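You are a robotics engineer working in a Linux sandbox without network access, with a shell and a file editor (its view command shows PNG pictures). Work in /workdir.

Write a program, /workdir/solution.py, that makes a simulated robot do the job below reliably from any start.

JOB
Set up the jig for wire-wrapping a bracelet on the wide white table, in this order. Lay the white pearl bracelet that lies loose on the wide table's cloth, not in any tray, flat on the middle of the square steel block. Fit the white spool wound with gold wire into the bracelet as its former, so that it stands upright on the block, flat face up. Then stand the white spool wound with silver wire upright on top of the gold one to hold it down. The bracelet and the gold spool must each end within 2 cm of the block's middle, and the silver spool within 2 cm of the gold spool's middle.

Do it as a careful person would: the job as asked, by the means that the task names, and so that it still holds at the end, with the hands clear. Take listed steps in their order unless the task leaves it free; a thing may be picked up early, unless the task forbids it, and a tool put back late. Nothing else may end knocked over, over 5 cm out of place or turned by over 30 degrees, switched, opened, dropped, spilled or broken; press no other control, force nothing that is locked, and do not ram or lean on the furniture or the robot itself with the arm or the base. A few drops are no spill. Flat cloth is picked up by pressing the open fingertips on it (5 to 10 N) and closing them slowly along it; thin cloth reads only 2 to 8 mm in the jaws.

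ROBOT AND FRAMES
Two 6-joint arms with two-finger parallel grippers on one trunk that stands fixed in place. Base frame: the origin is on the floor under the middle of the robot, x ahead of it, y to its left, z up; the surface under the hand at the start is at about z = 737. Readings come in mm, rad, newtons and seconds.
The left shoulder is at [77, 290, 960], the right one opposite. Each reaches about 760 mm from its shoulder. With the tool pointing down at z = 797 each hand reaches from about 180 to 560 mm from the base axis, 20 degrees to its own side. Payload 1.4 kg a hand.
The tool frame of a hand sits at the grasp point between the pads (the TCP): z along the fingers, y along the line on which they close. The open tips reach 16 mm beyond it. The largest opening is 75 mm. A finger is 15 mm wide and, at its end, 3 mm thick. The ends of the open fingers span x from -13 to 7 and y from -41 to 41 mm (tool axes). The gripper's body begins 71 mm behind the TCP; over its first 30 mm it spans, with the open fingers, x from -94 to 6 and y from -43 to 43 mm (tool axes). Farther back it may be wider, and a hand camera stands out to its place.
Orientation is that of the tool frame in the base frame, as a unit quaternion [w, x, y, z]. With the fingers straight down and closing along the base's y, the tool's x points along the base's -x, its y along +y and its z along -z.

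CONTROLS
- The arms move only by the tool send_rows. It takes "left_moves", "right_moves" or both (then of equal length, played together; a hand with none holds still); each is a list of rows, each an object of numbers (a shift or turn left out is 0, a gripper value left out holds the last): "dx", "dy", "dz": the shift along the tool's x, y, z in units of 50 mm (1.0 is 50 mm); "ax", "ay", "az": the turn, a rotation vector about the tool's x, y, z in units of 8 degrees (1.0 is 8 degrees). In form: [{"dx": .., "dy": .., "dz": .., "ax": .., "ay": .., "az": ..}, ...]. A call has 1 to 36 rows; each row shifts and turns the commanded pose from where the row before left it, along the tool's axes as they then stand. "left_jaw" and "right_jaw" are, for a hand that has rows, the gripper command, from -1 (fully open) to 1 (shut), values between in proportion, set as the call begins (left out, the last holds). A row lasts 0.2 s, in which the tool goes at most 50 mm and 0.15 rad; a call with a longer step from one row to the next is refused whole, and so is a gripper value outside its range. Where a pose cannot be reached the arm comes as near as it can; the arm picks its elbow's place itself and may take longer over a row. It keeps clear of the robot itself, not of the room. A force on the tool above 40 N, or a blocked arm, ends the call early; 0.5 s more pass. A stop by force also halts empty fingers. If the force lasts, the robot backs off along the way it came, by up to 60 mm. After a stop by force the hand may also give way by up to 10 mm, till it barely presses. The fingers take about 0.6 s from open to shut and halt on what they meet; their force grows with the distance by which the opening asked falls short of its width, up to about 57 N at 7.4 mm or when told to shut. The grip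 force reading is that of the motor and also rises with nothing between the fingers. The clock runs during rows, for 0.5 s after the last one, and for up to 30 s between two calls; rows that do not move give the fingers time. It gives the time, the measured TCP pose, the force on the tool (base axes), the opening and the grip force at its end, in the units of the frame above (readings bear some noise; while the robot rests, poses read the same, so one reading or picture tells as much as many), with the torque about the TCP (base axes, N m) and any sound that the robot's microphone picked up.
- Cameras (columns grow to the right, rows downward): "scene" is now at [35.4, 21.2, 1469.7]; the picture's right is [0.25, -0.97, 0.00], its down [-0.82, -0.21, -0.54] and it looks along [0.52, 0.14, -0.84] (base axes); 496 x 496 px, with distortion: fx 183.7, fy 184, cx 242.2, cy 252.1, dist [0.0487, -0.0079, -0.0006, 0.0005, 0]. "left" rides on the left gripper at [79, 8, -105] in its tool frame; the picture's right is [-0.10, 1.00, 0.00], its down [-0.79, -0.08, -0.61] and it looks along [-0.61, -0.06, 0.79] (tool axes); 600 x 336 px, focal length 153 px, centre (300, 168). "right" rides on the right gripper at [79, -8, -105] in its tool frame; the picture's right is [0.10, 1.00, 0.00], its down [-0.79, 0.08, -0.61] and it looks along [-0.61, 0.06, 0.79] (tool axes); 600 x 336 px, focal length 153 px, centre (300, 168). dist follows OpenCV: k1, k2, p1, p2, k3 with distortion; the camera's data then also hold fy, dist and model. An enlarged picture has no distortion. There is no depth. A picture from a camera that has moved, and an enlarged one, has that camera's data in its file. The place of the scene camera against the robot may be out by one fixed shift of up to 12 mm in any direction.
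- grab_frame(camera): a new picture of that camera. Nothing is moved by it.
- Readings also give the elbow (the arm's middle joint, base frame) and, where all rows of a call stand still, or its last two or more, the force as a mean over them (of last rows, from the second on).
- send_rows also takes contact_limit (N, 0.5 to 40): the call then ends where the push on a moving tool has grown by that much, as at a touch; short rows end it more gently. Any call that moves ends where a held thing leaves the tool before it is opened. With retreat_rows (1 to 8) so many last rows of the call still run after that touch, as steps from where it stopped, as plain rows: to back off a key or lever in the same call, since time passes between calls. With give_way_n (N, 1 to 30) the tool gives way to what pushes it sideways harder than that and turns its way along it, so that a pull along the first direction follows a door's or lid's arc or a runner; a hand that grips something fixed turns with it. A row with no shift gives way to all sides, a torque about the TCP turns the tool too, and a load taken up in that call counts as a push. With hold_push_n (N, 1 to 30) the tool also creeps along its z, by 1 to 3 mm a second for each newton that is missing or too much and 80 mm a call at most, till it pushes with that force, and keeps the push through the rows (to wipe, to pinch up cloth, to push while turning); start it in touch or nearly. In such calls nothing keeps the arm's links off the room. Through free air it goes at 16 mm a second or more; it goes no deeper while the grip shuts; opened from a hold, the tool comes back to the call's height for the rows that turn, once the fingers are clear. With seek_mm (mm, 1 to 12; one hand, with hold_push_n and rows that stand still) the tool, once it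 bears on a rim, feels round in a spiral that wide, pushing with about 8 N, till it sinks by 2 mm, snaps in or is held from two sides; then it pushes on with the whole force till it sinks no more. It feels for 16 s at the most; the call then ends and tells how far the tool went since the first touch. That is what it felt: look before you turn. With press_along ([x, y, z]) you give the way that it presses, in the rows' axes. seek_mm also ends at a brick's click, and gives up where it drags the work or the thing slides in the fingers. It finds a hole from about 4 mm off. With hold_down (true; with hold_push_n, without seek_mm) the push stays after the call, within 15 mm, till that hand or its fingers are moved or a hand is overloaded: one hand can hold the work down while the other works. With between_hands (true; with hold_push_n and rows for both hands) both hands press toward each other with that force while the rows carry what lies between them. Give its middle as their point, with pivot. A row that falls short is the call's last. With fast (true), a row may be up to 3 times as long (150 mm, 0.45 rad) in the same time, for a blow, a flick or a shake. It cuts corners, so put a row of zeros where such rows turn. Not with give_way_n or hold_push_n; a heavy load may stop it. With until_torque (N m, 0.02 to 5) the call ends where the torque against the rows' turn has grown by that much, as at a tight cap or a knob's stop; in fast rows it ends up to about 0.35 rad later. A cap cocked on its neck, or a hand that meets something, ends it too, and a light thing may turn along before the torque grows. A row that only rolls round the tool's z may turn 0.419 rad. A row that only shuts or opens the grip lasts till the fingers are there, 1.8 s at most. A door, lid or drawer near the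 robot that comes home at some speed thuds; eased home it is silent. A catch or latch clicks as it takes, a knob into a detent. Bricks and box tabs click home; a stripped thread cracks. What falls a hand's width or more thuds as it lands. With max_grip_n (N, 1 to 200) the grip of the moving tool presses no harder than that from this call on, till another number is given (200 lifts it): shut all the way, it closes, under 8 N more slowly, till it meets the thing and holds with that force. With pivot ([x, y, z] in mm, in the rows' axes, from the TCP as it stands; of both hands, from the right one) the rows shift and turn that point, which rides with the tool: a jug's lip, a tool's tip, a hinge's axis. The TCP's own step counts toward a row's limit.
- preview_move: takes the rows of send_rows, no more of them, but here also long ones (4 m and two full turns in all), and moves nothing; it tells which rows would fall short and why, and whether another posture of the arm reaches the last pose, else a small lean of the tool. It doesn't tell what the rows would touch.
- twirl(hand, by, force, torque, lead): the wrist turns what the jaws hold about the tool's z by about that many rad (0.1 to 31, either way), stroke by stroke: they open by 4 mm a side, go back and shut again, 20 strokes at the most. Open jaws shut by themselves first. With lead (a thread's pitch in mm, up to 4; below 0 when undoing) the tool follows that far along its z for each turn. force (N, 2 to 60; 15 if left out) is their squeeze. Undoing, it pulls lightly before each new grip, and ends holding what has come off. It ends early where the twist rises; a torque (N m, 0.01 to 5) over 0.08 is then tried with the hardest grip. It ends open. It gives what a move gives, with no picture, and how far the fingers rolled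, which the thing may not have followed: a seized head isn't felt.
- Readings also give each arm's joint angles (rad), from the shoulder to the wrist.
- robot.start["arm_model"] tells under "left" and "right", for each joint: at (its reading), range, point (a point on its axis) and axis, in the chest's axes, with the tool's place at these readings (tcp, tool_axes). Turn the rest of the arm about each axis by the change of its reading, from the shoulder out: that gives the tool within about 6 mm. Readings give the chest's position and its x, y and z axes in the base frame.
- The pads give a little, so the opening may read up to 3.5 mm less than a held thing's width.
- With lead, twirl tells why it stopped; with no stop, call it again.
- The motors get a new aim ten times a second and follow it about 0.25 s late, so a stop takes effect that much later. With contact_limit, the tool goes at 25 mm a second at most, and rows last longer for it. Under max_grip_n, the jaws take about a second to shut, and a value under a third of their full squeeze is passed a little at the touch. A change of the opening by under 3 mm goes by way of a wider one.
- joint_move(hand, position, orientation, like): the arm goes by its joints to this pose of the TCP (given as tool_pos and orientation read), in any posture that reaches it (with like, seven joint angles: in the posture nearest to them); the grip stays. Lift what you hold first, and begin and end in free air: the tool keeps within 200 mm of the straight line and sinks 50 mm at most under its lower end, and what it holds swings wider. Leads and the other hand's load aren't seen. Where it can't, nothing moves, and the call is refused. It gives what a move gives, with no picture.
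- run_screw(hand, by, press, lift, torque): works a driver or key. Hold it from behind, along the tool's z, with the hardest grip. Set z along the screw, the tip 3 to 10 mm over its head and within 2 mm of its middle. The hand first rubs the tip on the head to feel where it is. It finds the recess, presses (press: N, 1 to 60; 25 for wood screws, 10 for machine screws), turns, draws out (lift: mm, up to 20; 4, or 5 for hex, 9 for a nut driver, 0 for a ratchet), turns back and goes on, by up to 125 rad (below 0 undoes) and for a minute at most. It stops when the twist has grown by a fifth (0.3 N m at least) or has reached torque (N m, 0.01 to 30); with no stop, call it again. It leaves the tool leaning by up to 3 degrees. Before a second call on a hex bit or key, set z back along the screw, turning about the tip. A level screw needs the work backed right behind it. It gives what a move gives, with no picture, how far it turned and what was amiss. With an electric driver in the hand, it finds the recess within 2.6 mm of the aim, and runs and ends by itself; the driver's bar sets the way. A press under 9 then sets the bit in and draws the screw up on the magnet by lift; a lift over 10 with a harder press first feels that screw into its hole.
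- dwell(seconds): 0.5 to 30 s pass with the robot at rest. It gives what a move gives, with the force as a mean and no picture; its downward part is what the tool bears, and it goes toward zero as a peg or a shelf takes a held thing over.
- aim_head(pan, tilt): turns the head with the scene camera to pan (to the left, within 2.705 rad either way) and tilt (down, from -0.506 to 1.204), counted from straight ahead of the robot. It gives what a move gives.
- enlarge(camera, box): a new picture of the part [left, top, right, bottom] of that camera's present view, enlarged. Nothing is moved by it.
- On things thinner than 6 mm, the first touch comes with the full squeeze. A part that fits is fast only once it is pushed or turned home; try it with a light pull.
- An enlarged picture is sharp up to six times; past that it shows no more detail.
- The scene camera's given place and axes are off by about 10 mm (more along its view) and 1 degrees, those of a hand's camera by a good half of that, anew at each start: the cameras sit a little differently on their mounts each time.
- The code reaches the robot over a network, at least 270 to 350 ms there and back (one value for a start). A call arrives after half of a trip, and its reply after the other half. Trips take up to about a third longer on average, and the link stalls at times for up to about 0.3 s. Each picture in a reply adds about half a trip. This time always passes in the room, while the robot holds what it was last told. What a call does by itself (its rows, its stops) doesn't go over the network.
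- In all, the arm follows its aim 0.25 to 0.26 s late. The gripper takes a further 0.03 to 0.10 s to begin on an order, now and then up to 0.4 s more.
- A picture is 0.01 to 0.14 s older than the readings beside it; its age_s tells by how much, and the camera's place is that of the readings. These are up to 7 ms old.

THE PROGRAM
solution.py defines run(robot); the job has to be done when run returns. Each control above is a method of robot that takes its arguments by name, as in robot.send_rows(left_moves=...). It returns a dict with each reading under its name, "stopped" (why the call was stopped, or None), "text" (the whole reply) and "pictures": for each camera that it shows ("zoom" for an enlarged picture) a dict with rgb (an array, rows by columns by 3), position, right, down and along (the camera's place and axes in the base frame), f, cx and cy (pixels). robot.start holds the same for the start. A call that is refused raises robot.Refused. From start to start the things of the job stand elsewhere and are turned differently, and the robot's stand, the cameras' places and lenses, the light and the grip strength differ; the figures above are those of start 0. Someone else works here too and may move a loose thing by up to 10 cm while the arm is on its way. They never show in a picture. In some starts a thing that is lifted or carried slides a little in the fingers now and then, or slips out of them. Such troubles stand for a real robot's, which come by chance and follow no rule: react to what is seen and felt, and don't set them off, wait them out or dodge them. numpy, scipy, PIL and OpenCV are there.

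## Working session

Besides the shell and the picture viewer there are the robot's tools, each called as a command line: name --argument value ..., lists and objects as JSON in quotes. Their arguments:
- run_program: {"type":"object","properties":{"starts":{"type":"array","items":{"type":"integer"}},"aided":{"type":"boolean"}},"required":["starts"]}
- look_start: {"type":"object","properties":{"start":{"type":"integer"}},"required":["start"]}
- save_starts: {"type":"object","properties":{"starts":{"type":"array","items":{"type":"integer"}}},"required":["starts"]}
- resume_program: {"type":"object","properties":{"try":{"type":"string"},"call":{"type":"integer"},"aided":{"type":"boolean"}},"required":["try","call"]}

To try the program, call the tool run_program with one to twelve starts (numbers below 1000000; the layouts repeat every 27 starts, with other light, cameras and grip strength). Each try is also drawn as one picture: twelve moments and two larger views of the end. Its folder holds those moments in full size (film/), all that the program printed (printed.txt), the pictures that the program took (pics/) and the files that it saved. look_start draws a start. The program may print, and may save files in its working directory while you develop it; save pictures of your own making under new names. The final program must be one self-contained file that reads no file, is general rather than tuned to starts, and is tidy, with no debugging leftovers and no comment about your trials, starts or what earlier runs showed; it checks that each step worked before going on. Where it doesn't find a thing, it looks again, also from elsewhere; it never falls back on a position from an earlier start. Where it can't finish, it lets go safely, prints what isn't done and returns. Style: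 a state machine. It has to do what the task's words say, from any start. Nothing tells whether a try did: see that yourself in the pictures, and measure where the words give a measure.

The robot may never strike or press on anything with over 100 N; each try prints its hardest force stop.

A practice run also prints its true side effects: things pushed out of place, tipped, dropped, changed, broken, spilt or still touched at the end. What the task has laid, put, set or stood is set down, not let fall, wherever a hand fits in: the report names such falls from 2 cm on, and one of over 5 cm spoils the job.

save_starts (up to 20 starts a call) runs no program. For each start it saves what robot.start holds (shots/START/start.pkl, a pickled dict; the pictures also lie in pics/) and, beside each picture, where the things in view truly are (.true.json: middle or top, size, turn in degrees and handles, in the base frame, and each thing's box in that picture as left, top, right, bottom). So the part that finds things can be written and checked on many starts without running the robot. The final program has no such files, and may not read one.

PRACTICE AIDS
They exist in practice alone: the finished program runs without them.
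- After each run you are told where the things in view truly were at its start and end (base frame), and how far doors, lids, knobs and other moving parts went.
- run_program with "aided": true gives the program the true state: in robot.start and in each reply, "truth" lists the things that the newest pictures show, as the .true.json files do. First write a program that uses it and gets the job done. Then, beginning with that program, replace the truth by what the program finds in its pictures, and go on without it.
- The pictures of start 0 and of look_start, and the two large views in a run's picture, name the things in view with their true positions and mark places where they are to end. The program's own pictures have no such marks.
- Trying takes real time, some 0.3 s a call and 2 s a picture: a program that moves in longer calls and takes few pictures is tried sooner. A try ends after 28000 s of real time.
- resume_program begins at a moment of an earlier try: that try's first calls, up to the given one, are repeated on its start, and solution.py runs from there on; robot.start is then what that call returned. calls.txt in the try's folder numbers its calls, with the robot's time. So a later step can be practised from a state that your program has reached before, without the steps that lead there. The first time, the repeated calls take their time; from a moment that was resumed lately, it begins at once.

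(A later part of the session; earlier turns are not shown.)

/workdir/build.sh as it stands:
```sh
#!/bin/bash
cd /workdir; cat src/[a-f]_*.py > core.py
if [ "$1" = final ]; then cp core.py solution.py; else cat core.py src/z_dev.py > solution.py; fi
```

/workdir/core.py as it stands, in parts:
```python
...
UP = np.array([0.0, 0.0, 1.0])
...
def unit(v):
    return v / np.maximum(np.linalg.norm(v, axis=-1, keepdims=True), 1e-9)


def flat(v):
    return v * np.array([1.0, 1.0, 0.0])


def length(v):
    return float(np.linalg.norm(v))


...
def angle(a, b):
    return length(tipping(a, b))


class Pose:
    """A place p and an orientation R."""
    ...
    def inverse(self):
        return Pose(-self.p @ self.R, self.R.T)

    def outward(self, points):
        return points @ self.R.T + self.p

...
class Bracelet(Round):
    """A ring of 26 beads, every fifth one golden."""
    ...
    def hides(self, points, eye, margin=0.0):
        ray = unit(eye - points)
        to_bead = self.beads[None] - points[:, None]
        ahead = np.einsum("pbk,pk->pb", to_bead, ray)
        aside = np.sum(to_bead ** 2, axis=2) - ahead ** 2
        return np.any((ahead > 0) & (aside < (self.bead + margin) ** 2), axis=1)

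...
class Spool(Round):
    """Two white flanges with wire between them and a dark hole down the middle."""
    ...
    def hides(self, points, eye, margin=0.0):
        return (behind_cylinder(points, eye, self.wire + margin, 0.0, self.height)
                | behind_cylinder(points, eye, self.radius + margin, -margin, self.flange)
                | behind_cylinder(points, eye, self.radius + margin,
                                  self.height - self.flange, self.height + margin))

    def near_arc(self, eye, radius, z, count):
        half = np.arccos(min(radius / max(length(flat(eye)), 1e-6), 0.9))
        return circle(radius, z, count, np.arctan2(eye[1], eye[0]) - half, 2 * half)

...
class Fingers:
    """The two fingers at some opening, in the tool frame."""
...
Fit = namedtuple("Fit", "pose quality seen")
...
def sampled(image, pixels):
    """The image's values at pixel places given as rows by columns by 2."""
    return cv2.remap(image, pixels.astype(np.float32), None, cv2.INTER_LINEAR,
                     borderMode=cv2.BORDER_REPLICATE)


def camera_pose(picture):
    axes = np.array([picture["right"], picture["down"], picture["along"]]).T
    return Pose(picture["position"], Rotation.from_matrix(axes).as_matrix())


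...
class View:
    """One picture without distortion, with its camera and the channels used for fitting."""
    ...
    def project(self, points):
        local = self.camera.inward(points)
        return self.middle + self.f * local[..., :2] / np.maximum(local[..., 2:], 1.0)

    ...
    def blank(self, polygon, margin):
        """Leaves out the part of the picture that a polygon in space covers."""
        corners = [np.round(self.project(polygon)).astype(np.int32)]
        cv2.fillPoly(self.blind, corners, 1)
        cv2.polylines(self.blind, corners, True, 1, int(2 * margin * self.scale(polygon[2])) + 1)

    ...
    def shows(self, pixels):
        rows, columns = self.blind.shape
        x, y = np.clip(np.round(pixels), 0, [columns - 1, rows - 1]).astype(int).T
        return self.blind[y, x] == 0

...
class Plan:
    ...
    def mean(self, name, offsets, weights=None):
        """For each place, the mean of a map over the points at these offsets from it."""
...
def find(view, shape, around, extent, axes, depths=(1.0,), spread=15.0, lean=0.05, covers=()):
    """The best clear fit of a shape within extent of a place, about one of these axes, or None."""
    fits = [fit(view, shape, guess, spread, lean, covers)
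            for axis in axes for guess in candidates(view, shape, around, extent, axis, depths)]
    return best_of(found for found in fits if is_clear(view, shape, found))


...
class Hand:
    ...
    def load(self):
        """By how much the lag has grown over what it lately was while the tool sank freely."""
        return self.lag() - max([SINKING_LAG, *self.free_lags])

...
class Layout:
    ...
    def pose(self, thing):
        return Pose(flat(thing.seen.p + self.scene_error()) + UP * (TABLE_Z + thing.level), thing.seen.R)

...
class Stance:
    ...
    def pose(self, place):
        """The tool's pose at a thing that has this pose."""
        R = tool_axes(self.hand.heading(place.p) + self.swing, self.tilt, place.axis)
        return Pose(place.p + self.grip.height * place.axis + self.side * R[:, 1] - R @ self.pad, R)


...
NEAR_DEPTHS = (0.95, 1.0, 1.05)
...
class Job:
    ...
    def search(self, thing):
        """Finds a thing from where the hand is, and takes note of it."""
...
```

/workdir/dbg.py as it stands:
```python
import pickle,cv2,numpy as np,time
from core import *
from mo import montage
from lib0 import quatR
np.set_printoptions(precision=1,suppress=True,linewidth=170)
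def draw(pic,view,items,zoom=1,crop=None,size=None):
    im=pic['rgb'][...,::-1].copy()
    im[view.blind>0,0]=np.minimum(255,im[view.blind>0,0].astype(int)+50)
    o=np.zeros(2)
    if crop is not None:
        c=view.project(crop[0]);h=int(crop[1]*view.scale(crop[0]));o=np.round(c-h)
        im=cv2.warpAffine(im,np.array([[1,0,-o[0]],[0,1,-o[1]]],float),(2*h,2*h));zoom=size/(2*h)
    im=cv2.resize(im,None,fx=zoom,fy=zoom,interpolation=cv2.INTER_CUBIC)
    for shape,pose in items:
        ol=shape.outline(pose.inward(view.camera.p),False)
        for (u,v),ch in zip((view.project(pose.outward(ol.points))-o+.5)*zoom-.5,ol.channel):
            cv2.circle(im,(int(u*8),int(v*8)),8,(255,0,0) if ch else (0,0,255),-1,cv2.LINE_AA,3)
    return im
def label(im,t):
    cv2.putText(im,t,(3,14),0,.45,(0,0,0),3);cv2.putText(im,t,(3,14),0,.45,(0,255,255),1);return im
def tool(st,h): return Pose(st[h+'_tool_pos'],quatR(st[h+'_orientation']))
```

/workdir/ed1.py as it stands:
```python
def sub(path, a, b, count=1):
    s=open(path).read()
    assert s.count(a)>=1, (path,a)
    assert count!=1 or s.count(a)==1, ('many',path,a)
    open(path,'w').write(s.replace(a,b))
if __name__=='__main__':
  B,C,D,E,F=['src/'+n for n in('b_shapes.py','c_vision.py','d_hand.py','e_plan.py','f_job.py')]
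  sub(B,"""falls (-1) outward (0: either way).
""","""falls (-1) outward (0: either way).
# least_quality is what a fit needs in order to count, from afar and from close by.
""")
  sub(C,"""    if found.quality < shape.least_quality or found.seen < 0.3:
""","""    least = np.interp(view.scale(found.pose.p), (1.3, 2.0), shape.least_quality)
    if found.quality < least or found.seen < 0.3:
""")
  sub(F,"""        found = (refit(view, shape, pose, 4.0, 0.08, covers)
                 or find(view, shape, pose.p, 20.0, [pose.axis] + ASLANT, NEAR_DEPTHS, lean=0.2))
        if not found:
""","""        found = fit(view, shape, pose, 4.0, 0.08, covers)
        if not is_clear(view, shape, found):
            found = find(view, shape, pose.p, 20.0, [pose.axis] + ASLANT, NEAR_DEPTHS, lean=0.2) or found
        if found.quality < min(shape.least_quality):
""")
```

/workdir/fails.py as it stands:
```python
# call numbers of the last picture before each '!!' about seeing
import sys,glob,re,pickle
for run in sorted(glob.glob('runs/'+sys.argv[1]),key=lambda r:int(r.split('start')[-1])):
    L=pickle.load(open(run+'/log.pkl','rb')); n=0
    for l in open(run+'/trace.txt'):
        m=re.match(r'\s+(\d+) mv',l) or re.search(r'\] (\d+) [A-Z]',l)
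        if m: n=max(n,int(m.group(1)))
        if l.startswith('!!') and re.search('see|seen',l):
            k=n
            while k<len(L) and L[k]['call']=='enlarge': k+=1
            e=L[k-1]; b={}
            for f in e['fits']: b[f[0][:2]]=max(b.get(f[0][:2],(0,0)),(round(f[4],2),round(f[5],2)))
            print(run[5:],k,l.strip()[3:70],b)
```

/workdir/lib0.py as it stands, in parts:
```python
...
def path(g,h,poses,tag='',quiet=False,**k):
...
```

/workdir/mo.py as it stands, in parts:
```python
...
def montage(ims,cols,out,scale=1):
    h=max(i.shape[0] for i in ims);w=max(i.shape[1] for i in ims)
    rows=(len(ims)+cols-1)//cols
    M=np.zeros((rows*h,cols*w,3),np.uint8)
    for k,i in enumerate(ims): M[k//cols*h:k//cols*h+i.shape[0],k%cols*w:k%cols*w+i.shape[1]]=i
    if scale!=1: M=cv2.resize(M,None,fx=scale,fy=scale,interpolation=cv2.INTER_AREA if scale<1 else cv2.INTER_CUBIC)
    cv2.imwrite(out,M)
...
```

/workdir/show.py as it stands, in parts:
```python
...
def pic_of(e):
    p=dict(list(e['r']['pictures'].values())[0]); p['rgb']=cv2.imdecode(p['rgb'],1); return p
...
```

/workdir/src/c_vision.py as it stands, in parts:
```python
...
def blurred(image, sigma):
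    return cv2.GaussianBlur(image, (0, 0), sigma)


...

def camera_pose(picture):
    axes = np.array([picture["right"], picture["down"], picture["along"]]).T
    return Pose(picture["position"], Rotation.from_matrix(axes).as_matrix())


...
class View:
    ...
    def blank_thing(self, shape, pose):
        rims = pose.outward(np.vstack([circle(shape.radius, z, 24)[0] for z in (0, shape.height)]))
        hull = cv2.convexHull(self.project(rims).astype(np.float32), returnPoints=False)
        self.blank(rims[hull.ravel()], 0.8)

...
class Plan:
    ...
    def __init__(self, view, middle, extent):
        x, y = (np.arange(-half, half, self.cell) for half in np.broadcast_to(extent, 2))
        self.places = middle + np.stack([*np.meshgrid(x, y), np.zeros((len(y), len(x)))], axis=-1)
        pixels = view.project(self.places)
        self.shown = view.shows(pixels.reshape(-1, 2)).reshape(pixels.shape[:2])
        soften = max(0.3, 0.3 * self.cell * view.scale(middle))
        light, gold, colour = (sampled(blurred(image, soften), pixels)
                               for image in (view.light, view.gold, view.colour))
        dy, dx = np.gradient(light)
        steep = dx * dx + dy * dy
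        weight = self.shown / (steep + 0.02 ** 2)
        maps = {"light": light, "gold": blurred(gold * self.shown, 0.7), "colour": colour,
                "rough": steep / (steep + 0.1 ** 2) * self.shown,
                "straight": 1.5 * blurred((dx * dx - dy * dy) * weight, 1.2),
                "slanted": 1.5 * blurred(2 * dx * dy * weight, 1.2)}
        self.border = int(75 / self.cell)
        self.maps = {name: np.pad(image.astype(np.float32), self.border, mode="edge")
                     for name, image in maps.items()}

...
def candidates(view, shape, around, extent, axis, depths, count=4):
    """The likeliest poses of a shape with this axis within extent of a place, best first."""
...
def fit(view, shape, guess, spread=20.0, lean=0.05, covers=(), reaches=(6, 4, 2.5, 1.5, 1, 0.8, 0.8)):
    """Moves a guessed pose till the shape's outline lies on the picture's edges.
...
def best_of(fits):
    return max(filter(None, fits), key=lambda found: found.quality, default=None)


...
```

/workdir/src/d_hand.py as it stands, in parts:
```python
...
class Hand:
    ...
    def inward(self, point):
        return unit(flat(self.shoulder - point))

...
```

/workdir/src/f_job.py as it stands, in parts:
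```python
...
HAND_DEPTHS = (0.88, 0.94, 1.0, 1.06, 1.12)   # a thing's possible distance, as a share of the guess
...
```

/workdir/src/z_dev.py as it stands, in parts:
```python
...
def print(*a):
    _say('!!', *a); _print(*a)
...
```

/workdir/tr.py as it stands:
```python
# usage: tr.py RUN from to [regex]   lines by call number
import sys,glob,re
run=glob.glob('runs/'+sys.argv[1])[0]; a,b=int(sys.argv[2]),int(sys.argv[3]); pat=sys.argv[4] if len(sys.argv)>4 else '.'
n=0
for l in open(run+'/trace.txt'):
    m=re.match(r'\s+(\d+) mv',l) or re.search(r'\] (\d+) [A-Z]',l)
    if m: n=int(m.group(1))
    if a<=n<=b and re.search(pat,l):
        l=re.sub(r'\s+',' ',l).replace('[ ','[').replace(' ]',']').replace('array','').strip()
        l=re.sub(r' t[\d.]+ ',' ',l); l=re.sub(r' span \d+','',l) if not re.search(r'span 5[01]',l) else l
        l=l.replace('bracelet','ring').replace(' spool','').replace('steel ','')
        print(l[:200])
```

View /workdir/v/m.png

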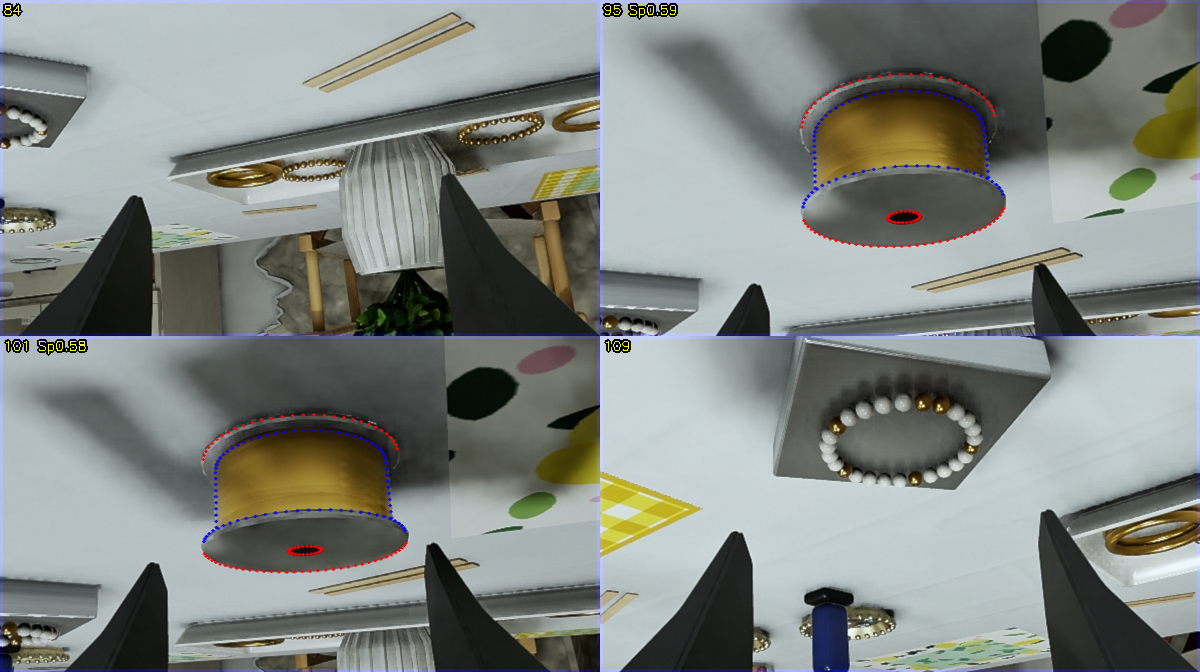

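```bash
cd /workdir; python fails.py '022_*'; python show.py 022_start10 3 0.7 raw 166 169 484 721 881 1520; 
```

```text
022_start10 169 align: the bracelet is no longer where it was seen {'Sp': (0.66, 0.88), 'Br': (0.16, 0.51)}
022_start10 484 align: the bracelet is no longer where it was seen {'Sp': (0.64, 0.89), 'Br': (0.21, 0.35)}
022_start10 721 align: the bracelet is no longer where it was seen {'Sp': (0.63, 0.88), 'Br': (0.2, 0.2)}
022_start10 881 centre: the bracelet is no longer where it was seen {'Sp': (0.59, 0.88), 'Br': (0.18, 0.31)}
022_start10 1521 carry: the right hand does not see the bracelet {'Br': (0.19, 0.31)}
022_start11 69 descend: the gold spool is no longer where it was seen {'Sp': (0.08, 1.0)}
022_start14 69 descend: the gold spool is no longer where it was seen {'Sp': (0.05, 1.0)}
022_start15 241 carry: the left hand does not see the bracelet {'Br': (0.1, 0.69)}
022_start16 379 approach: the left hand does not see the gold spool {'Sp': (0.22, 1.0)}
022_start16 630 approach: the left hand does not see the silver spool {'Sp': (0.55, 0.91)}
```

View /workdir/v/m.png

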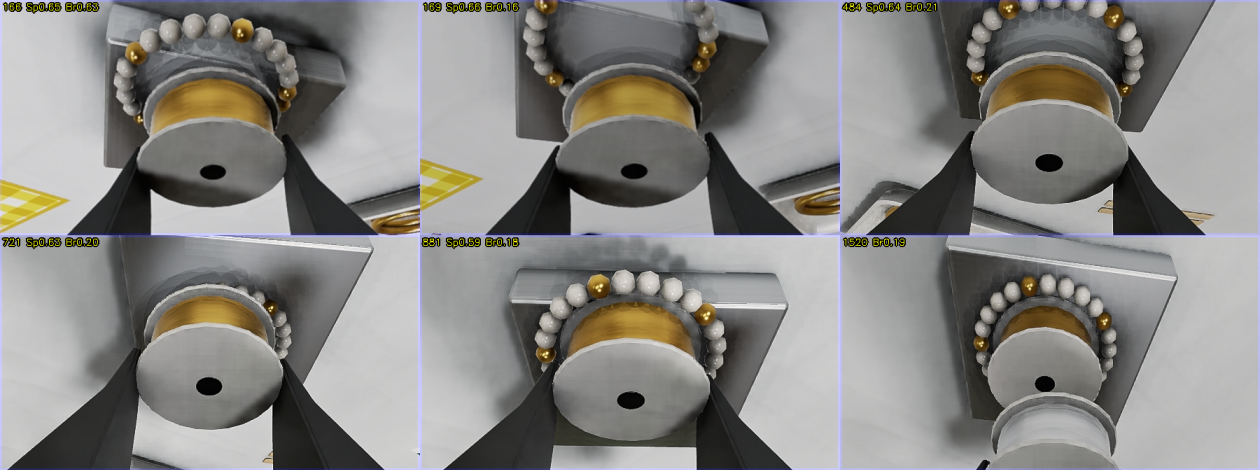

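```bash
cd /workdir; ./build.sh; cat > tl.py <<'E'
from show import *
import glob,re,os
def start_of(run): return pickle.load(open(run+'/start.pkl','rb'))
def rebuild(L,st,n,fingers=True):
    i=n-1; e=L[i]; side=e['args']['camera']
    v=View(pic_of(e)); told=v.camera
    if side=='scene': return v,None
    mount=tool(st,side).inverse()@camera_pose(st['pictures'][side]); T=told@mount.inverse()
    if 'cam' in e: v.camera=Pose(*e['cam'])
    op=[x['r'][side+'_grip_width'] for x in L[:i] if side+'_grip_width' in x['r']][-1]
    if fingers:
        for f in Fingers(op).both: v.blank(T.outward(f),1.5)
    return v,T
def bestfit(e,name,golden=None):
    fs=[f for f in e['fits'] if f[0]==name and (golden is None or f[1]==golden)]
    if not fs: return None
    f=max(fs,key=lambda f:f[4]); return Fit(Pose(f[2],f[3]),f[4],f[5])
E
cat > t_ring.py <<'E'
from tl import *
import core
rng=np.random.default_rng(0)
if not os.path.exists('ringcases.pkl'):
    cases=[]
    for run in sorted(glob.glob('runs/022_*')):
        L=load(run); st=start_of(run); k=0
        for e in L:
            if e['call']!='enlarge' or e['args']['camera']=='scene': continue
            r=bestfit(e,'Bracelet'); 
            if not r or r.quality<0.35: continue
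            covers=[(Spool(g),bestfit(e,'Spool',g).pose) for g in(True,False) if bestfit(e,'Spool',g) and bestfit(e,'Spool',g).quality>0.3]
            if not covers: continue
            if not covers[0][0].golden: 
                if length(flat(covers[0][1].p-r.pose.p))>30 and covers[0][1].p[2]-r.pose.p[2]<20: continue
                covers.append((Spool(True),r.pose))
            k+=1
            if k%(12 if '10' in run[-2:] else 5)==0:
                v,T=rebuild(L,st,e['n']); cases.append((run[5:],e['n'],v,r,covers))
    pickle.dump(cases,open('ringcases.pkl','wb'))
cases=pickle.load(open('ringcases.pkl','rb'))
ok=0;t=time.time(); bad=[]
for run,n,v,r,covers in cases:
    d=rng.uniform(-15,15,3)*[1,1,0.2]
    f=find(v,Bracelet(),r.pose.p+d,25.0,[r.pose.axis],NEAR_DEPTHS,covers=covers)
    g=f and length(f.pose.p-r.pose.p)<3
    ok+=bool(g)
    if not g: bad.append(f"{run[9:]}:{n}{'W' if f else ''}")
print(ok,len(cases),time.time()-t,bad)
E
python t_ring.py
```

```text
45 49 6.3680739402771 ['10:842', '10:1424', '13:137', '13:164']
```

```bash
cd /workdir; cat > ed4.py <<'E'
from ed1 import sub
B,C,D,E,F=['src/'+n for n in('b_shapes.py','c_vision.py','d_hand.py','e_plan.py','f_job.py')]
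sub(C,"""def camera_pose(picture):""","""def specks(image, size):
    \"\"\"What is left of an image without all that is this many pixels long in some direction.\"\"\"
    bars = np.ones((1, size)), np.ones((size, 1)), np.eye(size * 3 // 4), np.eye(size * 3 // 4)[::-1]
    return image - np.max([cv2.morphologyEx(image, cv2.MORPH_OPEN, bar.astype(np.uint8)) for bar in bars], axis=0)


def camera_pose(picture):""")
sub(C,""""gold": blurred(gold * self.shown, 0.7),""",""""gold": blurred(specks(gold, 15) * self.shown, 0.7),""")
E
python ed4.py; ./build.sh; python t_ring.py
cat > t_ring2.py <<'E'
from tl import *
ims=[]
for run,n in [('022_start10',k) for k in(169,484,721,881,1520,1521)]+[('022_start15',240),('022_start15',241)]:
    run='runs/'+run; L=load(run); st=start_of(run); e=L[n-1]; v,T=rebuild(L,st,n)
    f0=[f for f in e['fits'] if f[0]=='Bracelet']; 
    prev=[bestfit(x,'Bracelet') for x in L[:n-1] if x['call']=='enlarge' and x['args']['camera']!='scene' and bestfit(x,'Bracelet') and bestfit(x,'Bracelet').quality>.35][-1].pose
    sp=bestfit(e,'Spool')
    if sp: covers=[(Spool(True),sp.pose)]
    else:
        covers=[(Spool(True),prev)]
        h=[(x,bestfit(x,'Spool')) for x in L[:n-1] if x['call']=='enlarge' and bestfit(x,'Spool')][-1]
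        v.blank_thing(Spool(False),h[1].pose)
    t=time.time()
    f=find(v,Bracelet(),prev.p,45.0,[prev.axis],HAND_DEPTHS,covers=covers)
    allf=[fit(v,Bracelet(),g,15.,0.05,covers) for g in candidates(v,Bracelet(),prev.p,45.,prev.axis,HAND_DEPTHS,10)]
    print(run[5:],n,f and (f.pose.p-prev.p,round(f.quality,2),round(f.seen,2)),[f'{a.quality:.2f}' for a in allf],round(time.time()-t,1))
    b=best_of(allf)
    ims.append(label(draw(pic_of(e),v,[(Bracelet(),b.pose)] if b else []),str(n)))
montage(ims,3,'v/m.png',0.7)
E
python t_ring2.py
```

```text
49 49 6.2811806201934814 []
022_start10 169 (array([-11.9,   6. ,  -9.9]), 0.6, 0.38) ['0.60', '0.60', '0.11', '0.12', '0.22', '0.22', '0.60', '0.29', '0.22', '0.28'] 0.5
022_start10 484 (array([-3.7, -2. , -6.8]), 0.77, 0.48) ['0.76', '0.77', '0.76', '0.23', '0.23', '0.13', '0.76', '0.19', '0.20', '0.13'] 0.5
022_start10 721 None ['0.10', '0.11', '0.13', '0.09', '0.07', '0.34', '0.14', '0.15', '0.29', '0.00'] 0.5
022_start10 881 (array([9.2, 7.9, 9.7]), 0.69, 0.53) ['0.65', '0.65', '0.69', '0.20', '0.16', '0.13', '0.14', '0.18', '0.19', '0.20'] 0.6
022_start10 1520 (array([-0.2, -2.7, -2.7]), 0.65, 0.57) ['0.20', '0.65', '0.24', '0.15', '0.65', '0.15', '0.15', '0.13', '0.14', '0.17'] 0.5
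022_start10 1521 (array([-0.8, -3.4, -1.6]), 0.63, 0.58) ['0.25', '0.61', '0.61', '0.63', '0.15', '0.15', '0.15', '0.08', '0.08', '0.10'] 0.5
022_start15 240 (array([ 1.4,  0.8, -3. ]), 0.52, 0.58) ['0.52', '0.52', '0.20', '0.51', '0.11', '0.11', '0.36', '0.09', '0.12', '0.06'] 0.5
022_start15 241 (array([-0.4,  1.7, -1.3]), 0.51, 0.6) ['0.51', '0.50', '0.51', '0.12', '0.51', '0.11', '0.11', '0.51', '0.12', '0.27'] 0.5
```

View /workdir/v/m.png

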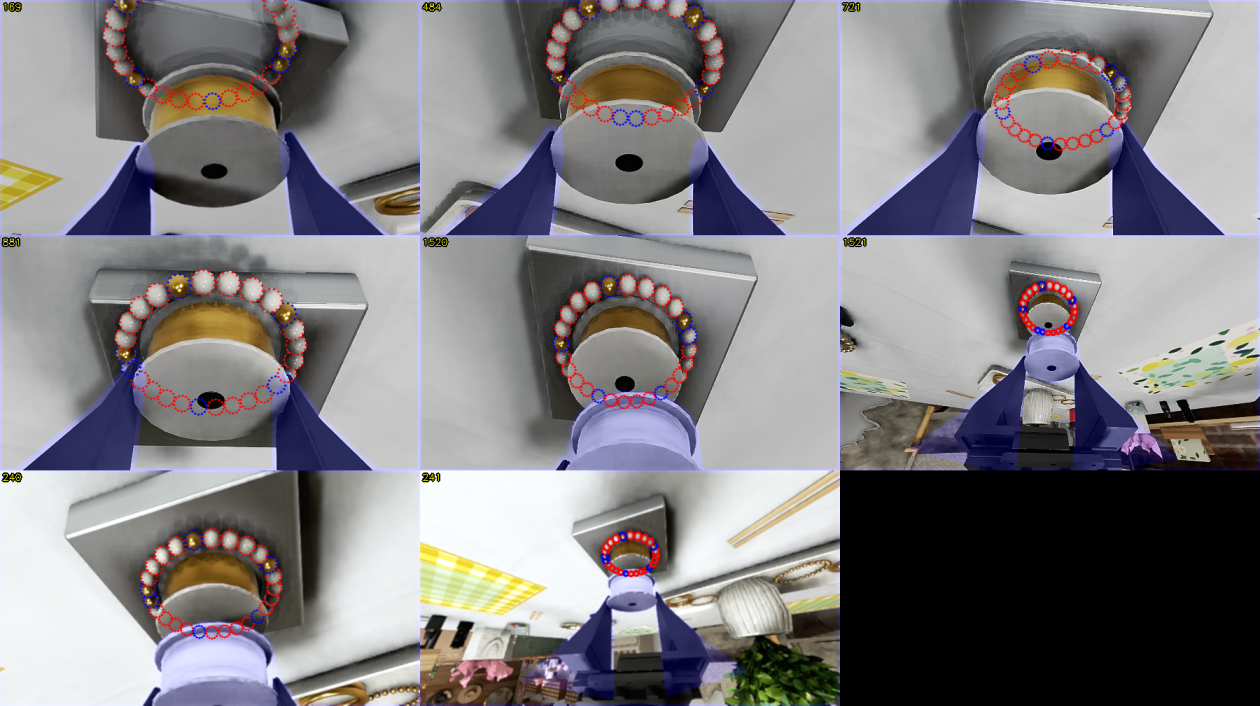

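```bash
cd /workdir; python tr.py 022_start16 155 216 | grep -v " mv " | cut -c1-170; python show.py 022_start16 3 0.7 164 167 173 178 215 630
```

```text
held [3.3 0.2 29.] lean [0.7 2.9] 155 Sp0.68/0.9
== carry silver
!! carry: the left arm stopped: stopped in row 6 (left hand): the held thing left the tool; the commanded pose is now the measured one
== recover silver
search silver [387.5 -39. 773.3] lean [5.1 2.9] 164 Sp0.28/1.0 Sp0.26/1.0 Sp0.26/1.0 Sp0.37/1.0 Sp0.29/0.8 mount [-3.6 2.3 5.4]
== revisit silver
== inspect silver
REL gold [-0.8 -0.8 -1.3] 0.7 brace [1.7 6.6 -0.8] 2.0 ok 167 Sp0.58 Br0.55 Bl0.66
== survey silver
choose silver left tilt 12 swing 0 0.0 spot None [([393.6, -52.2]), ([392.7, -46.1]), ([393.2, -47.]), ([387.5, -39.])] [-11.8 -13. 0.]
== approach silver
search silver [386.5 -37.2 776.2] lean [8.1 5.7] 178 Sp0.33/1.0 Sp0.29/1.0 Sp0.28/1.0 Sp0.27/1.0 Sp0.28/1.0 mount [-3.6 2.3 5.4]
== descend silver
track silver [387. -37.6 774.2] lean [8.7 4.9] 180 Sp0.44/1.0
track silver [385.9 -38.2 773.3] lean [8.1 5.5] 184 Sp0.43/1.0
track silver [385.9 -39. 772.7] lean [7.7 5.2] 187 Sp0.41/1.0
== grasp silver
held [3.6 0.1 30.1] lean [5.8 4.3] 189 Sp0.45/0.9
== lift silver
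held [4. -0.1 29.8] lean [6.3 5.5] 192 Sp0.50/0.9
== carry silver
held [3.7 -0.2 29.8] lean [0.4 0.7] 195 Sp0.46/0.9
search ring [391.7 -43.1 765.9] lean [1. 0.7] 196 Br0.53/0.6 Br0.54/0.6 Br0.53/0.6 Br0.17/0.6 mount [-3.6 2.3 5.4]
== align silver
held [3.7 -0.2 29.9] lean [0.6 1.1] 197 Sp0.46/0.9
track ring [391.5 -42.8 766.6] lean [1. 0.6] 197 Sp0.46/0.9 Br0.56/0.6
OFF out -0.1 lat 1.1 h 5.7 lean -1.4 -0.4 lag -2 -0 -8 ring 476.8
held [3.8 -0.2 29.8] lean [-0.1 0.4] 199 Sp0.46/0.9
track ring [391.6 -42.6 766.8] lean [1. 0.6] 199 Sp0.46/0.9 Br0.57/0.5
OFF out -1.5 lat 0.8 h 5.0 lean -0.3 -0.5 lag -3 0 -8 ring 476.7
held [3.8 -0.3 29.7] lean [-0.2 0.5] 200 Sp0.45/0.9
track ring [391.6 -42.6 766.8] lean [1. 0.5] 200 Sp0.45/0.9 Br0.57/0.5
OFF out -1.5 lat 0.8 h 5.1 lean -0.2 -0.6 lag -3 0 -8 ring 476.7
== lower silver
held [3.8 -0.3 29.7] lean [-0.3 0.6] 201 Sp0.45/0.9
track ring [391.6 -42.6 766.8] lean [1. 0.5] 201 Sp0.45/0.9 Br0.57/0.5
OFF out -1.6 lat 0.8 h 5.2 lean -0.2 -0.6 lag -3 0 -8 ring 476.8
== release silver
== inspect silver
REL silve [2.3 6.2 -20.2] 6.6 brace [1.6 10.3 1.7] 1.9 ok 215 Sp0.39 Br0.58 Bl0.67
REL silve [6.1 8. -15.2] 8.3 brace [1.8 10.8 1.3] 1.6 ok 217 Sp0.38 Br0.65 Bl0.71
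!! inspect: the silver is not as it should be
== survey silver
```

View /workdir/v/m.png

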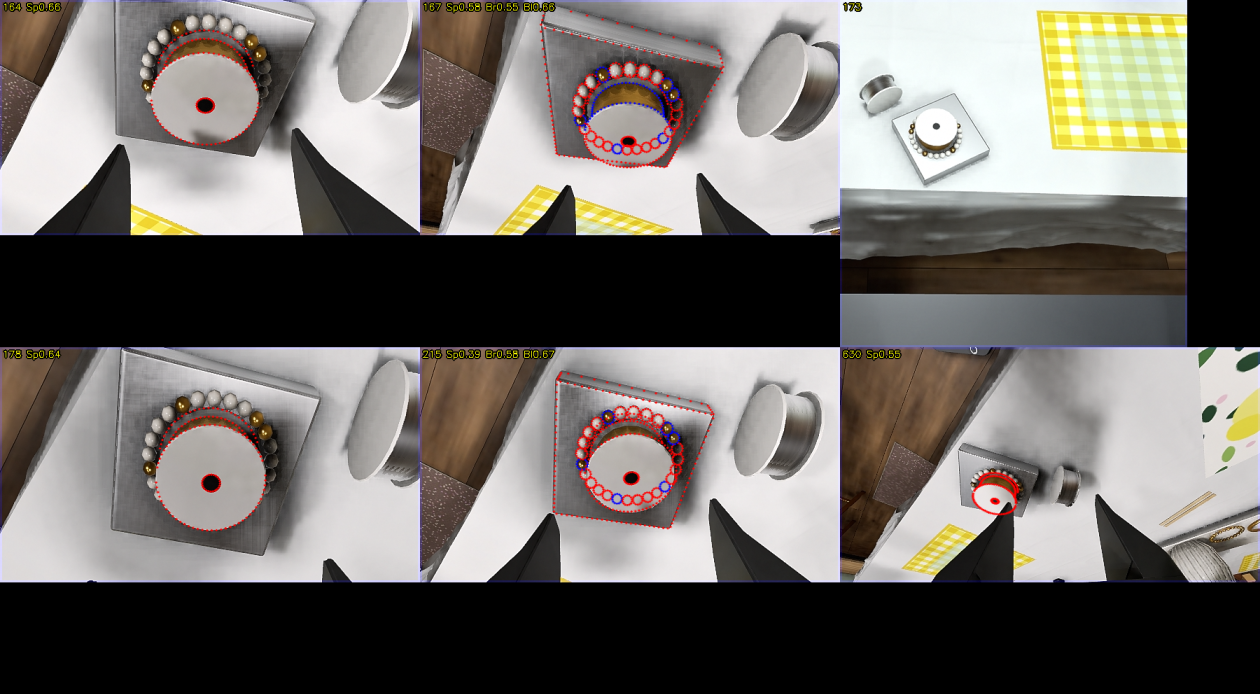

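```bash
cd /workdir; cat > t_wire.py <<'E'
from tl import *
def band(s,eye):
    points = np.vstack([s.near_arc(eye, s.wire, z, 16)[0][2:-2] for z in np.arange(4,23,2)])
    return points[~s.hides(points + 4 * unit(eye - points), eye)]
res={}
for run in sorted(glob.glob('runs/022_*')):
    L=load(run); st=start_of(run); k=0
    for e in L:
        if e['call']!='enlarge': continue
        fs=[f for f in e['fits'] if f[0]=='Spool' and f[4]>0.3]
        if not fs: continue
        k+=1
        if k%4 and e['args']['camera']!='scene' and e['n'] not in(164,178): continue
        v,T=rebuild(L,st,e['n'])
        if e['args']['camera']=='scene': continue
        seen=set()
        for f in fs:
            key=(f[1],round(f[4],2))
            if key in seen: continue
            seen.add(key)
            P=Pose(f[2],f[3]); s=Spool(f[1]); px=v.project(P.outward(band(s,P.inward(v.camera.p)))); px=px[v.shows(px)]
            if len(px)<4: continue
            g=sampled(v.gold,px[None])[0]
            res.setdefault((run[9:],f[1]),[]).append((np.mean(g>0.35),e['n'],f[4],len(px)))
for (run,g),v in res.items():
    v=sorted(v); a=np.array(v)
    print(run,'gold' if g else 'silv',len(v),np.percentile(a[:,0],[0,10,50,90,100]).round(2).tolist(), [(round(x[0],2),x[1],round(x[2],2)) for x in (v[:3] if g else [x for x in v if x[0]>0.08][:8])])
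E
python t_wire.py 2>&1 | sed 's/np.float64//g'
cat > t_rel.py <<'E'
from tl import *
for run in sorted(glob.glob('runs/02[012]_*')):
    L=load(run)
    for l in open(run+'/trace.txt'):
        m=re.search(r'REL (gold|silve) +\[.* (\d+) Sp',l)
        if not m: continue
        e=L[int(m.group(2))-1]; g=m.group(1)=='gold'
        s,r=bestfit(e,'Spool',g),bestfit(e,'Bracelet')
        d=s.pose.p-r.pose.p-(0 if g else 26)*r.pose.axis; ray=unit(r.pose.p+13*UP-e['cam'][0]); lat=unit(np.cross(UP,ray)); upv=np.cross(ray,lat)
        print(run[5:],e['n'],m.group(1),f"along {d@ray:.1f} up {d@upv:.1f} lat {d@lat:.1f} | z {d@r.pose.axis:.1f} lean {np.degrees(angle(s.pose.axis,r.pose.axis)):.1f} elev {np.degrees(np.arcsin(-ray[2])):.0f} dist {length(r.pose.p-e['cam'][0]):.0f} q {s.quality:.2f} {r.quality:.2f}")
E
python t_rel.py
```

```text
start10 gold 67 [0.95, 0.99, 1.0, 1.0, 1.0] [((0.95), 1039, 0.54), ((0.97), 1052, 0.57), ((0.97), 1164, 0.59)]
start10 silv 2 [0.0, 0.0, 0.0, 0.0, 0.0] []
start11 gold 4 [0.99, 0.99, 0.99, 0.99, 0.99] [((0.99), 89, 0.59), ((0.99), 100, 0.63), ((0.99), 117, 0.58)]
start11 silv 4 [0.0, 0.0, 0.07, 0.22, 0.26] [((0.14), 143, 0.61), ((0.26), 161, 0.55)]
start12 gold 6 [0.99, 1.0, 1.0, 1.0, 1.0] [((0.99), 136, 0.53), ((1.0), 72, 0.6), ((1.0), 87, 0.56)]
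start12 silv 5 [0.0, 0.0, 0.0, 0.0, 0.0] []
start13 gold 11 [0.99, 1.0, 1.0, 1.0, 1.0] [((0.99), 74, 0.62), ((1.0), 91, 0.6), ((1.0), 102, 0.62)]
start13 silv 9 [0.0, 0.0, 0.0, 0.0, 0.0] []
start14 gold 4 [0.99, 0.99, 1.0, 1.0, 1.0] [((0.99), 93, 0.66), ((1.0), 104, 0.62), ((1.0), 113, 0.65)]
start14 silv 5 [0.0, 0.0, 0.0, 0.07, 0.11] [((0.11), 152, 0.64)]
start15 gold 13 [0.98, 0.99, 1.0, 1.0, 1.0] [((0.98), 171, 0.54), ((0.99), 142, 0.38), ((0.99), 142, 0.39)]
start15 silv 4 [0.0, 0.0, 0.01, 0.21, 0.28] [((0.28), 293, 0.5)]
start16 gold 11 [0.98, 0.98, 1.0, 1.0, 1.0] [((0.98), 499, 0.65), ((0.98), 524, 0.6), ((0.99), 475, 0.58)]
start16 silv 49 [0.0, 0.0, 0.46, 0.96, 1.0] [((0.09), 335, 0.34), ((0.09), 335, 0.31), ((0.2), 178, 0.31), ((0.24), 164, 0.32), ((0.28), 178, 0.37), ((0.28), 164, 0.36), ((0.29), 178, 0.33), ((0.33), 178, 0.34)]
start9 gold 11 [0.98, 1.0, 1.0, 1.0, 1.0] [((0.98), 243, 0.58), ((1.0), 87, 0.6), ((1.0), 206, 0.6)]
start9 silv 6 [0.0, 0.0, 0.0, 0.0, 0.0] []
021_start3 183 gold along 2.5 up -0.5 lat 0.7 | z -2.0 lean 0.7 elev 39 dist 176 q 0.53 0.51
021_start3 307 gold along 3.3 up 0.1 lat -0.3 | z -2.1 lean 0.2 elev 41 dist 171 q 0.45 0.47
021_start3 372 gold along 2.3 up -0.1 lat 0.7 | z -1.6 lean 0.3 elev 39 dist 165 q 0.51 0.52
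021_start3 436 gold along 2.4 up -0.7 lat -0.2 | z -2.1 lean 0.6 elev 40 dist 178 q 0.52 0.47
021_start3 549 gold along 3.0 up 0.1 lat 0.4 | z -1.6 lean 0.6 elev 34 dist 165 q 0.54 0.45
021_start3 607 gold along 2.7 up -0.6 lat -0.0 | z -2.0 lean 0.4 elev 35 dist 160 q 0.57 0.58
021_start5 198 gold along 1.3 up -0.4 lat 0.4 | z -1.1 lean 0.9 elev 38 dist 175 q 0.62 0.63
021_start5 265 gold along 2.2 up 0.3 lat 0.5 | z -1.5 lean 0.1 elev 51 dist 187 q 0.58 0.56
021_start5 616 gold along 1.7 up 0.5 lat -0.0 | z -1.2 lean 0.3 elev 54 dist 193 q 0.57 0.54
021_start5 672 gold along 2.5 up -0.1 lat 0.2 | z -2.1 lean 0.5 elev 54 dist 192 q 0.55 0.53
021_start5 751 gold along 2.2 up 0.7 lat 0.3 | z -1.5 lean 0.8 elev 55 dist 193 q 0.59 0.57
021_start5 811 gold along 2.6 up 0.5 lat 0.3 | z -1.7 lean 0.2 elev 50 dist 189 q 0.58 0.57
022_start10 308 gold along 2.2 up -0.0 lat -0.2 | z -1.5 lean 1.0 elev 48 dist 183 q 0.56 0.56
022_start10 310 gold along 3.6 up -0.2 lat -0.0 | z -2.6 lean 0.8 elev 45 dist 218 q 0.47 0.55
022_start10 1039 gold along -0.7 up 5.7 lat -1.0 | z 4.2 lean 13.5 elev 47 dist 210 q 0.54 0.53
022_start10 1041 gold along -3.5 up 4.5 lat -0.6 | z 5.5 lean 9.6 elev 48 dist 243 q 0.59 0.67
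022_start10 1487 gold along 3.1 up 0.8 lat -0.1 | z -2.0 lean 0.5 elev 45 dist 240 q 0.61 0.66
022_start10 1543 gold along 2.5 up 0.8 lat 0.2 | z -1.4 lean 0.5 elev 44 dist 198 q 0.65 0.64
022_start11 131 gold along 3.2 up -0.6 lat -0.1 | z -2.4 lean 0.4 elev 38 dist 176 q 0.55 0.52
022_start11 186 silve along -1.9 up -3.9 lat 0.4 | z -0.8 lean 1.4 elev 54 dist 213 q 0.53 0.51
022_start12 155 gold along 2.6 up -1.0 lat 0.2 | z -2.3 lean 0.6 elev 34 dist 171 q 0.52 0.45
022_start12 213 silve along 0.3 up -0.6 lat -1.2 | z -0.5 lean 1.6 elev 59 dist 216 q 0.46 0.46
022_start13 168 gold along 3.7 up 0.3 lat 0.0 | z -2.5 lean 1.1 elev 49 dist 181 q 0.54 0.55
022_start13 222 silve along 8.5 up 9.2 lat 2.3 | z -1.4 lean 0.5 elev 56 dist 192 q 0.49 0.47
022_start13 224 silve along 7.3 up 9.1 lat 2.0 | z -0.1 lean 1.7 elev 54 dist 225 q 0.57 0.53
022_start14 129 gold along 1.7 up -0.5 lat -0.1 | z -1.6 lean 0.2 elev 49 dist 192 q 0.62 0.58
022_start14 183 silve along 3.1 up -0.6 lat 1.1 | z -3.0 lean 1.1 elev 59 dist 222 q 0.66 0.53
022_start15 140 gold along 6.1 up -0.4 lat 0.4 | z -4.3 lean 0.4 elev 39 dist 189 q 0.41 0.49
022_start15 142 gold along 7.0 up -0.5 lat -0.1 | z -4.9 lean 1.1 elev 38 dist 223 q 0.39 0.48
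022_start15 198 gold along 4.9 up -1.1 lat -0.3 | z -3.8 lean 0.2 elev 34 dist 179 q 0.49 0.48
022_start15 260 gold along 6.6 up -0.9 lat -0.4 | z -4.9 lean 0.8 elev 38 dist 221 q 0.45 0.52
022_start15 262 gold along 4.7 up -0.8 lat -0.3 | z -3.6 lean 0.5 elev 36 dist 248 q 0.46 0.48
022_start15 322 silve along 1.7 up 0.3 lat 1.3 | z -1.0 lean 2.7 elev 44 dist 208 q 0.40 0.48
022_start16 126 gold along 1.8 up -0.1 lat 0.3 | z -1.4 lean 0.3 elev 48 dist 183 q 0.60 0.57
022_start16 167 gold along 1.7 up -0.1 lat -0.1 | z -1.3 lean 0.7 elev 46 dist 173 q 0.58 0.55
022_start16 215 silve along 14.0 up -16.0 lat -1.1 | z -20.2 lean 6.6 elev 61 dist 207 q 0.39 0.58
022_start16 217 silve along 8.0 up -16.4 lat 0.7 | z -15.2 lean 8.3 elev 59 dist 239 q 0.38 0.65
022_start16 266 silve along 8.3 up -13.5 lat -2.7 | z -13.9 lean 9.7 elev 61 dist 203 q 0.39 0.59
022_start16 268 silve along 4.6 up -14.4 lat -2.8 | z -11.5 lean 9.4 elev 58 dist 237 q 0.38 0.63
022_start16 324 silve along 10.7 up -12.0 lat -1.0 | z -15.2 lean 4.6 elev 60 dist 207 q 0.42 0.60
022_start16 326 silve along 9.0 up -12.6 lat -1.3 | z -14.2 lean 5.4 elev 59 dist 240 q 0.42 0.63
022_start16 533 gold along 2.5 up 0.1 lat -0.1 | z -2.0 lean 1.2 elev 56 dist 189 q 0.56 0.49
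022_start9 326 gold along 2.3 up -0.3 lat 0.2 | z -1.8 lean 0.4 elev 40 dist 198 q 0.58 0.65
022_start9 377 silve along 0.9 up 0.3 lat -0.9 | z -0.5 lean 1.8 elev 47 dist 211 q 0.56 0.63
```

```bash
cd /workdir; python tr.py 022_start13 194 224 | cut -c1-150; python show.py 022_start13 3 0.7 199 202 203 204 214 222
```

```text
194 mv l p [309.3 69.4 801.3] d [-3.3 3.1 32.1] lag [-2.5 3.2 -7.7] F [-0.6, -0.4, -2.9] w 54.1 20.3
195 mv l p [309.4 69.8 810.4] d [0.1 0.4 9.1] lag [-2.4 3.6 -7.2] F [-2.2, 0.9, -2.4] w 54.1 20.3
held [8.1 0.3 28.3] lean [1.3 0.5] 196 Sp0.57/0.9
== carry silver
197 mv l p [456.7 49.9 811.8] d [147. -20.1 1.7] lag [-0.9 0.4 -0.8] F [-6.8, 3.1, 0.3] w 54.1 20.5
198 mv l p [465.9 48. 814.2] d [9.2 -1.9 2.4] lag [0.1 -0.3 -0.4] F [-4.7, 2.1, 0.2] w 54.1 20.4
199 mv l p [463.1 50. 819.2] d [-2.8 2. 5.] lag [-2.7 1.7 -9.8] F [-1.9, 1.3, -2.4] w 54.1 19.9
200 mv l p [462.3 50.6 826.1] d [-0.8 0.6 6.9] lag [-3.5 2.3 -13.1] F [-1.0, -0.7, -2.6] w 54.1 19.5
201 mv l p [549.3 34.6 839.9] d [87. -16. 13.8] lag [2.8 -3. 7.3] F [4.4, -2.8, 1.7] w 53.5 16.6 span 508
held [18.4 1.1 22.] lean [1.3 1.2] 202 Sp0.21/0.9 Sp0.18/0.8 Sp0.26/0.8 Sp0.25/0.8 Sp0.25/0.8
search ring [549.3 38.5 761.1] lean [-0.2 2.1] 203 Br0.54/0.6 Br0.10/0.5 Br0.00/0.0 Br0.17/0.2 mount [-5.4 -2.3 11.4]
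== align silver
held [18.5 1.1 21.9] lean [2.1 2.] 204 Sp0.41/0.9
track ring [549.1 38.6 761.4] lean [-0. 2.] 204 Sp0.41/0.9 Br0.53/0.5
OFF out -11.4 lat 3.4 h 22.2 lean -3.1 0.8 lag 2 1 4 ring 554.6
205 mv l p [555.6 37.3 824.8] d [7.7 1.6 -12.1] lag [-1.7 1.1 -7.5] F [4.1, -2.1, -0.8] w 53.5 17.1 span 505
held [18.1 1.1 22.4] lean [0.6 1.2] 206 Sp0.42/0.9
track ring [550. 37.9 761.4] lean [-0.3 2.1] 206 Sp0.42/0.9 Br0.56/0.5
OFF out -4.9 lat -1.7 h 9.3 lean -1.5 0.3 lag -2 -1 -8 ring 555.6
207 mv l p [559.4 34.1 826.7] d [3.8 -3.6 2.5] lag [-1. 1.5 -6.6] F [1.7, -1.6, -0.8] w 53.5 16.5 span 505
held [18.2 1.3 22.2] lean [1. -0.4] 208 Sp0.42/0.9
track ring [549.5 36.6 761.4] lean [-0.5 1.8] 208 Sp0.42/0.9 Br0.53/0.6
OFF out 0.6 lat -2.0 h 11.4 lean -0.6 1.2 lag -2 -1 -7 ring 555.8
209 mv l p [558.1 33. 823.5] d [-1.4 -1.3 -2.8] lag [1.2 1. -0.1] F [3.0, -1.2, 0.3] w 53.5 17.0 span 505
210 mv l p [557.9 32.9 823.] d [-0.2 -0.1 -0.5] lag [1.6 0.9 1.6] F [5.3, -2.9, 1.2] w 53.5 17.2 span 505
211 mv l p [557.4 33.4 823.1] d [-0.5 0.5 0.1] lag [1.3 1.5 2.9] F [2.2, -1.6, -0.6] w 53.5 16.7 span 505
212 mv l p [557.3 32.9 822.9] d [-0.1 -0.5 -0.2] lag [0.9 1.6 3.7] F [3.8, -0.7, 0.5] w 53.5 16.7 span 505
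213 mv l p [557.8 32.9 822.6] d [0.5 0. -0.3] lag [0.9 1.6 4.4] F [-9.6, 5.3, -0.7] w 53.5 16.9 span 505
== lower silver
held [17.8 0.4 22.9] lean [-0.1 1.6] 214 Sp0.42/0.9
track ring [548.9 35.4 760.8] lean [-0.4 1.8] 214 Sp0.42/0.9 Br0.54/0.6
OFF out 0.4 lat -0.9 h 7.6 lean -1.5 -0.9 lag 0 -2 4 ring 555.9
215 mv l p [558. 33.3 822.5] d [-0.1 0.3 0.3] lag [1.7 1.7 6.8] F [2.1, -1.0, 3.5] w 53.5 16.9 span 505
216 mv l p [559. 32.2 821.1] d [1. -1.1 -1.4] lag [3.3 0.3 7.8] F [-3.9, 2.0, 2.4] w 53.5 16.8 span 505
217 mv l p [559.6 32.6 820.9] d [0.6 0.4 -0.2] lag [4.5 0.4 10.1] F [-2.6, 1.3, 2.6] w 53.5 16.7 span 505
218 mv l p [559.5 32.4 820.7] d [-0.1 -0.2 -0.2] lag [5. -0.1 12.3] F [2.5, -0.6, 3.5] w 53.5 16.8 span 505
== release silver
219 mv l p [560.3 33. 821.] d [0.8 0.6 0.3] lag [0.8 0.6 0.3] F [-5.6, 2.9, 1.8] w 53.5 17.0 span 507
220 mv l p [561. 32.8 822.] d [0.7 -0.2 1.] lag [1.5 0.4 1.3] F [-4.8, 0.9, -0.2] w 74.8 0.0 span 507
221 mv l p [549.5 38.4 864.3] d [-11.5 5.6 42.3] lag [0.6 0.3 -12.7] F [4.0, -1.7, -0.6] w 74.8 0.0 span 510
== inspect silver
REL silve [2.3 -12.4 -1.4] 0.5 brace [4.2 8.4 0.7] 1.2 ok 222 Sp0.49 Br0.47 Bl0.77
223 mv l p [524.8 52.2 880.7] d [-24.8 13.8 17.2] lag [-2.1 2.4 -16.3] F [-3.8, 1.6, -3.9] w 74.8 0.1
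REL silve [2.2 -11.6 -0.1] 1.7 brace [3.7 8.8 -0.9] 1.4 ok 224 Sp0.57 Br0.53 Bl0.70
== survey silver
== finish silverTraceback (most recent call last):
  File "/workdir/show.py", line 26, in <module>
    montage([image(e,ov) for e in L if e['n'] in ns],int(sys.argv[2]),'v/m.png',float(sys.argv[3]))
             ~~~~~^^^^^^
  File "/workdir/show.py", line 11, in image
    p=pic_of(e)
  File "/workdir/show.py", line 8, in pic_of
    p=dict(list(e['r']['pictures'].values())[0]); p['rgb']=cv2.imdecode(p['rgb'],1); return p
           ~~~~~~~~~~~~~~~~~~~~~~~~~~~~~~~~~^^^
IndexError: list index out of range
```

```bash
cd /workdir; sed -i "s/montage(\[image(e,ov) for e in L if e\['n'\] in ns\]/montage([image(e,ov) for e in L if e['n'] in ns and e['r'].get('pictures')]/" show.py; python show.py 022_start13 2 1.0 196 202 214 222
```

```text
(no output)
```

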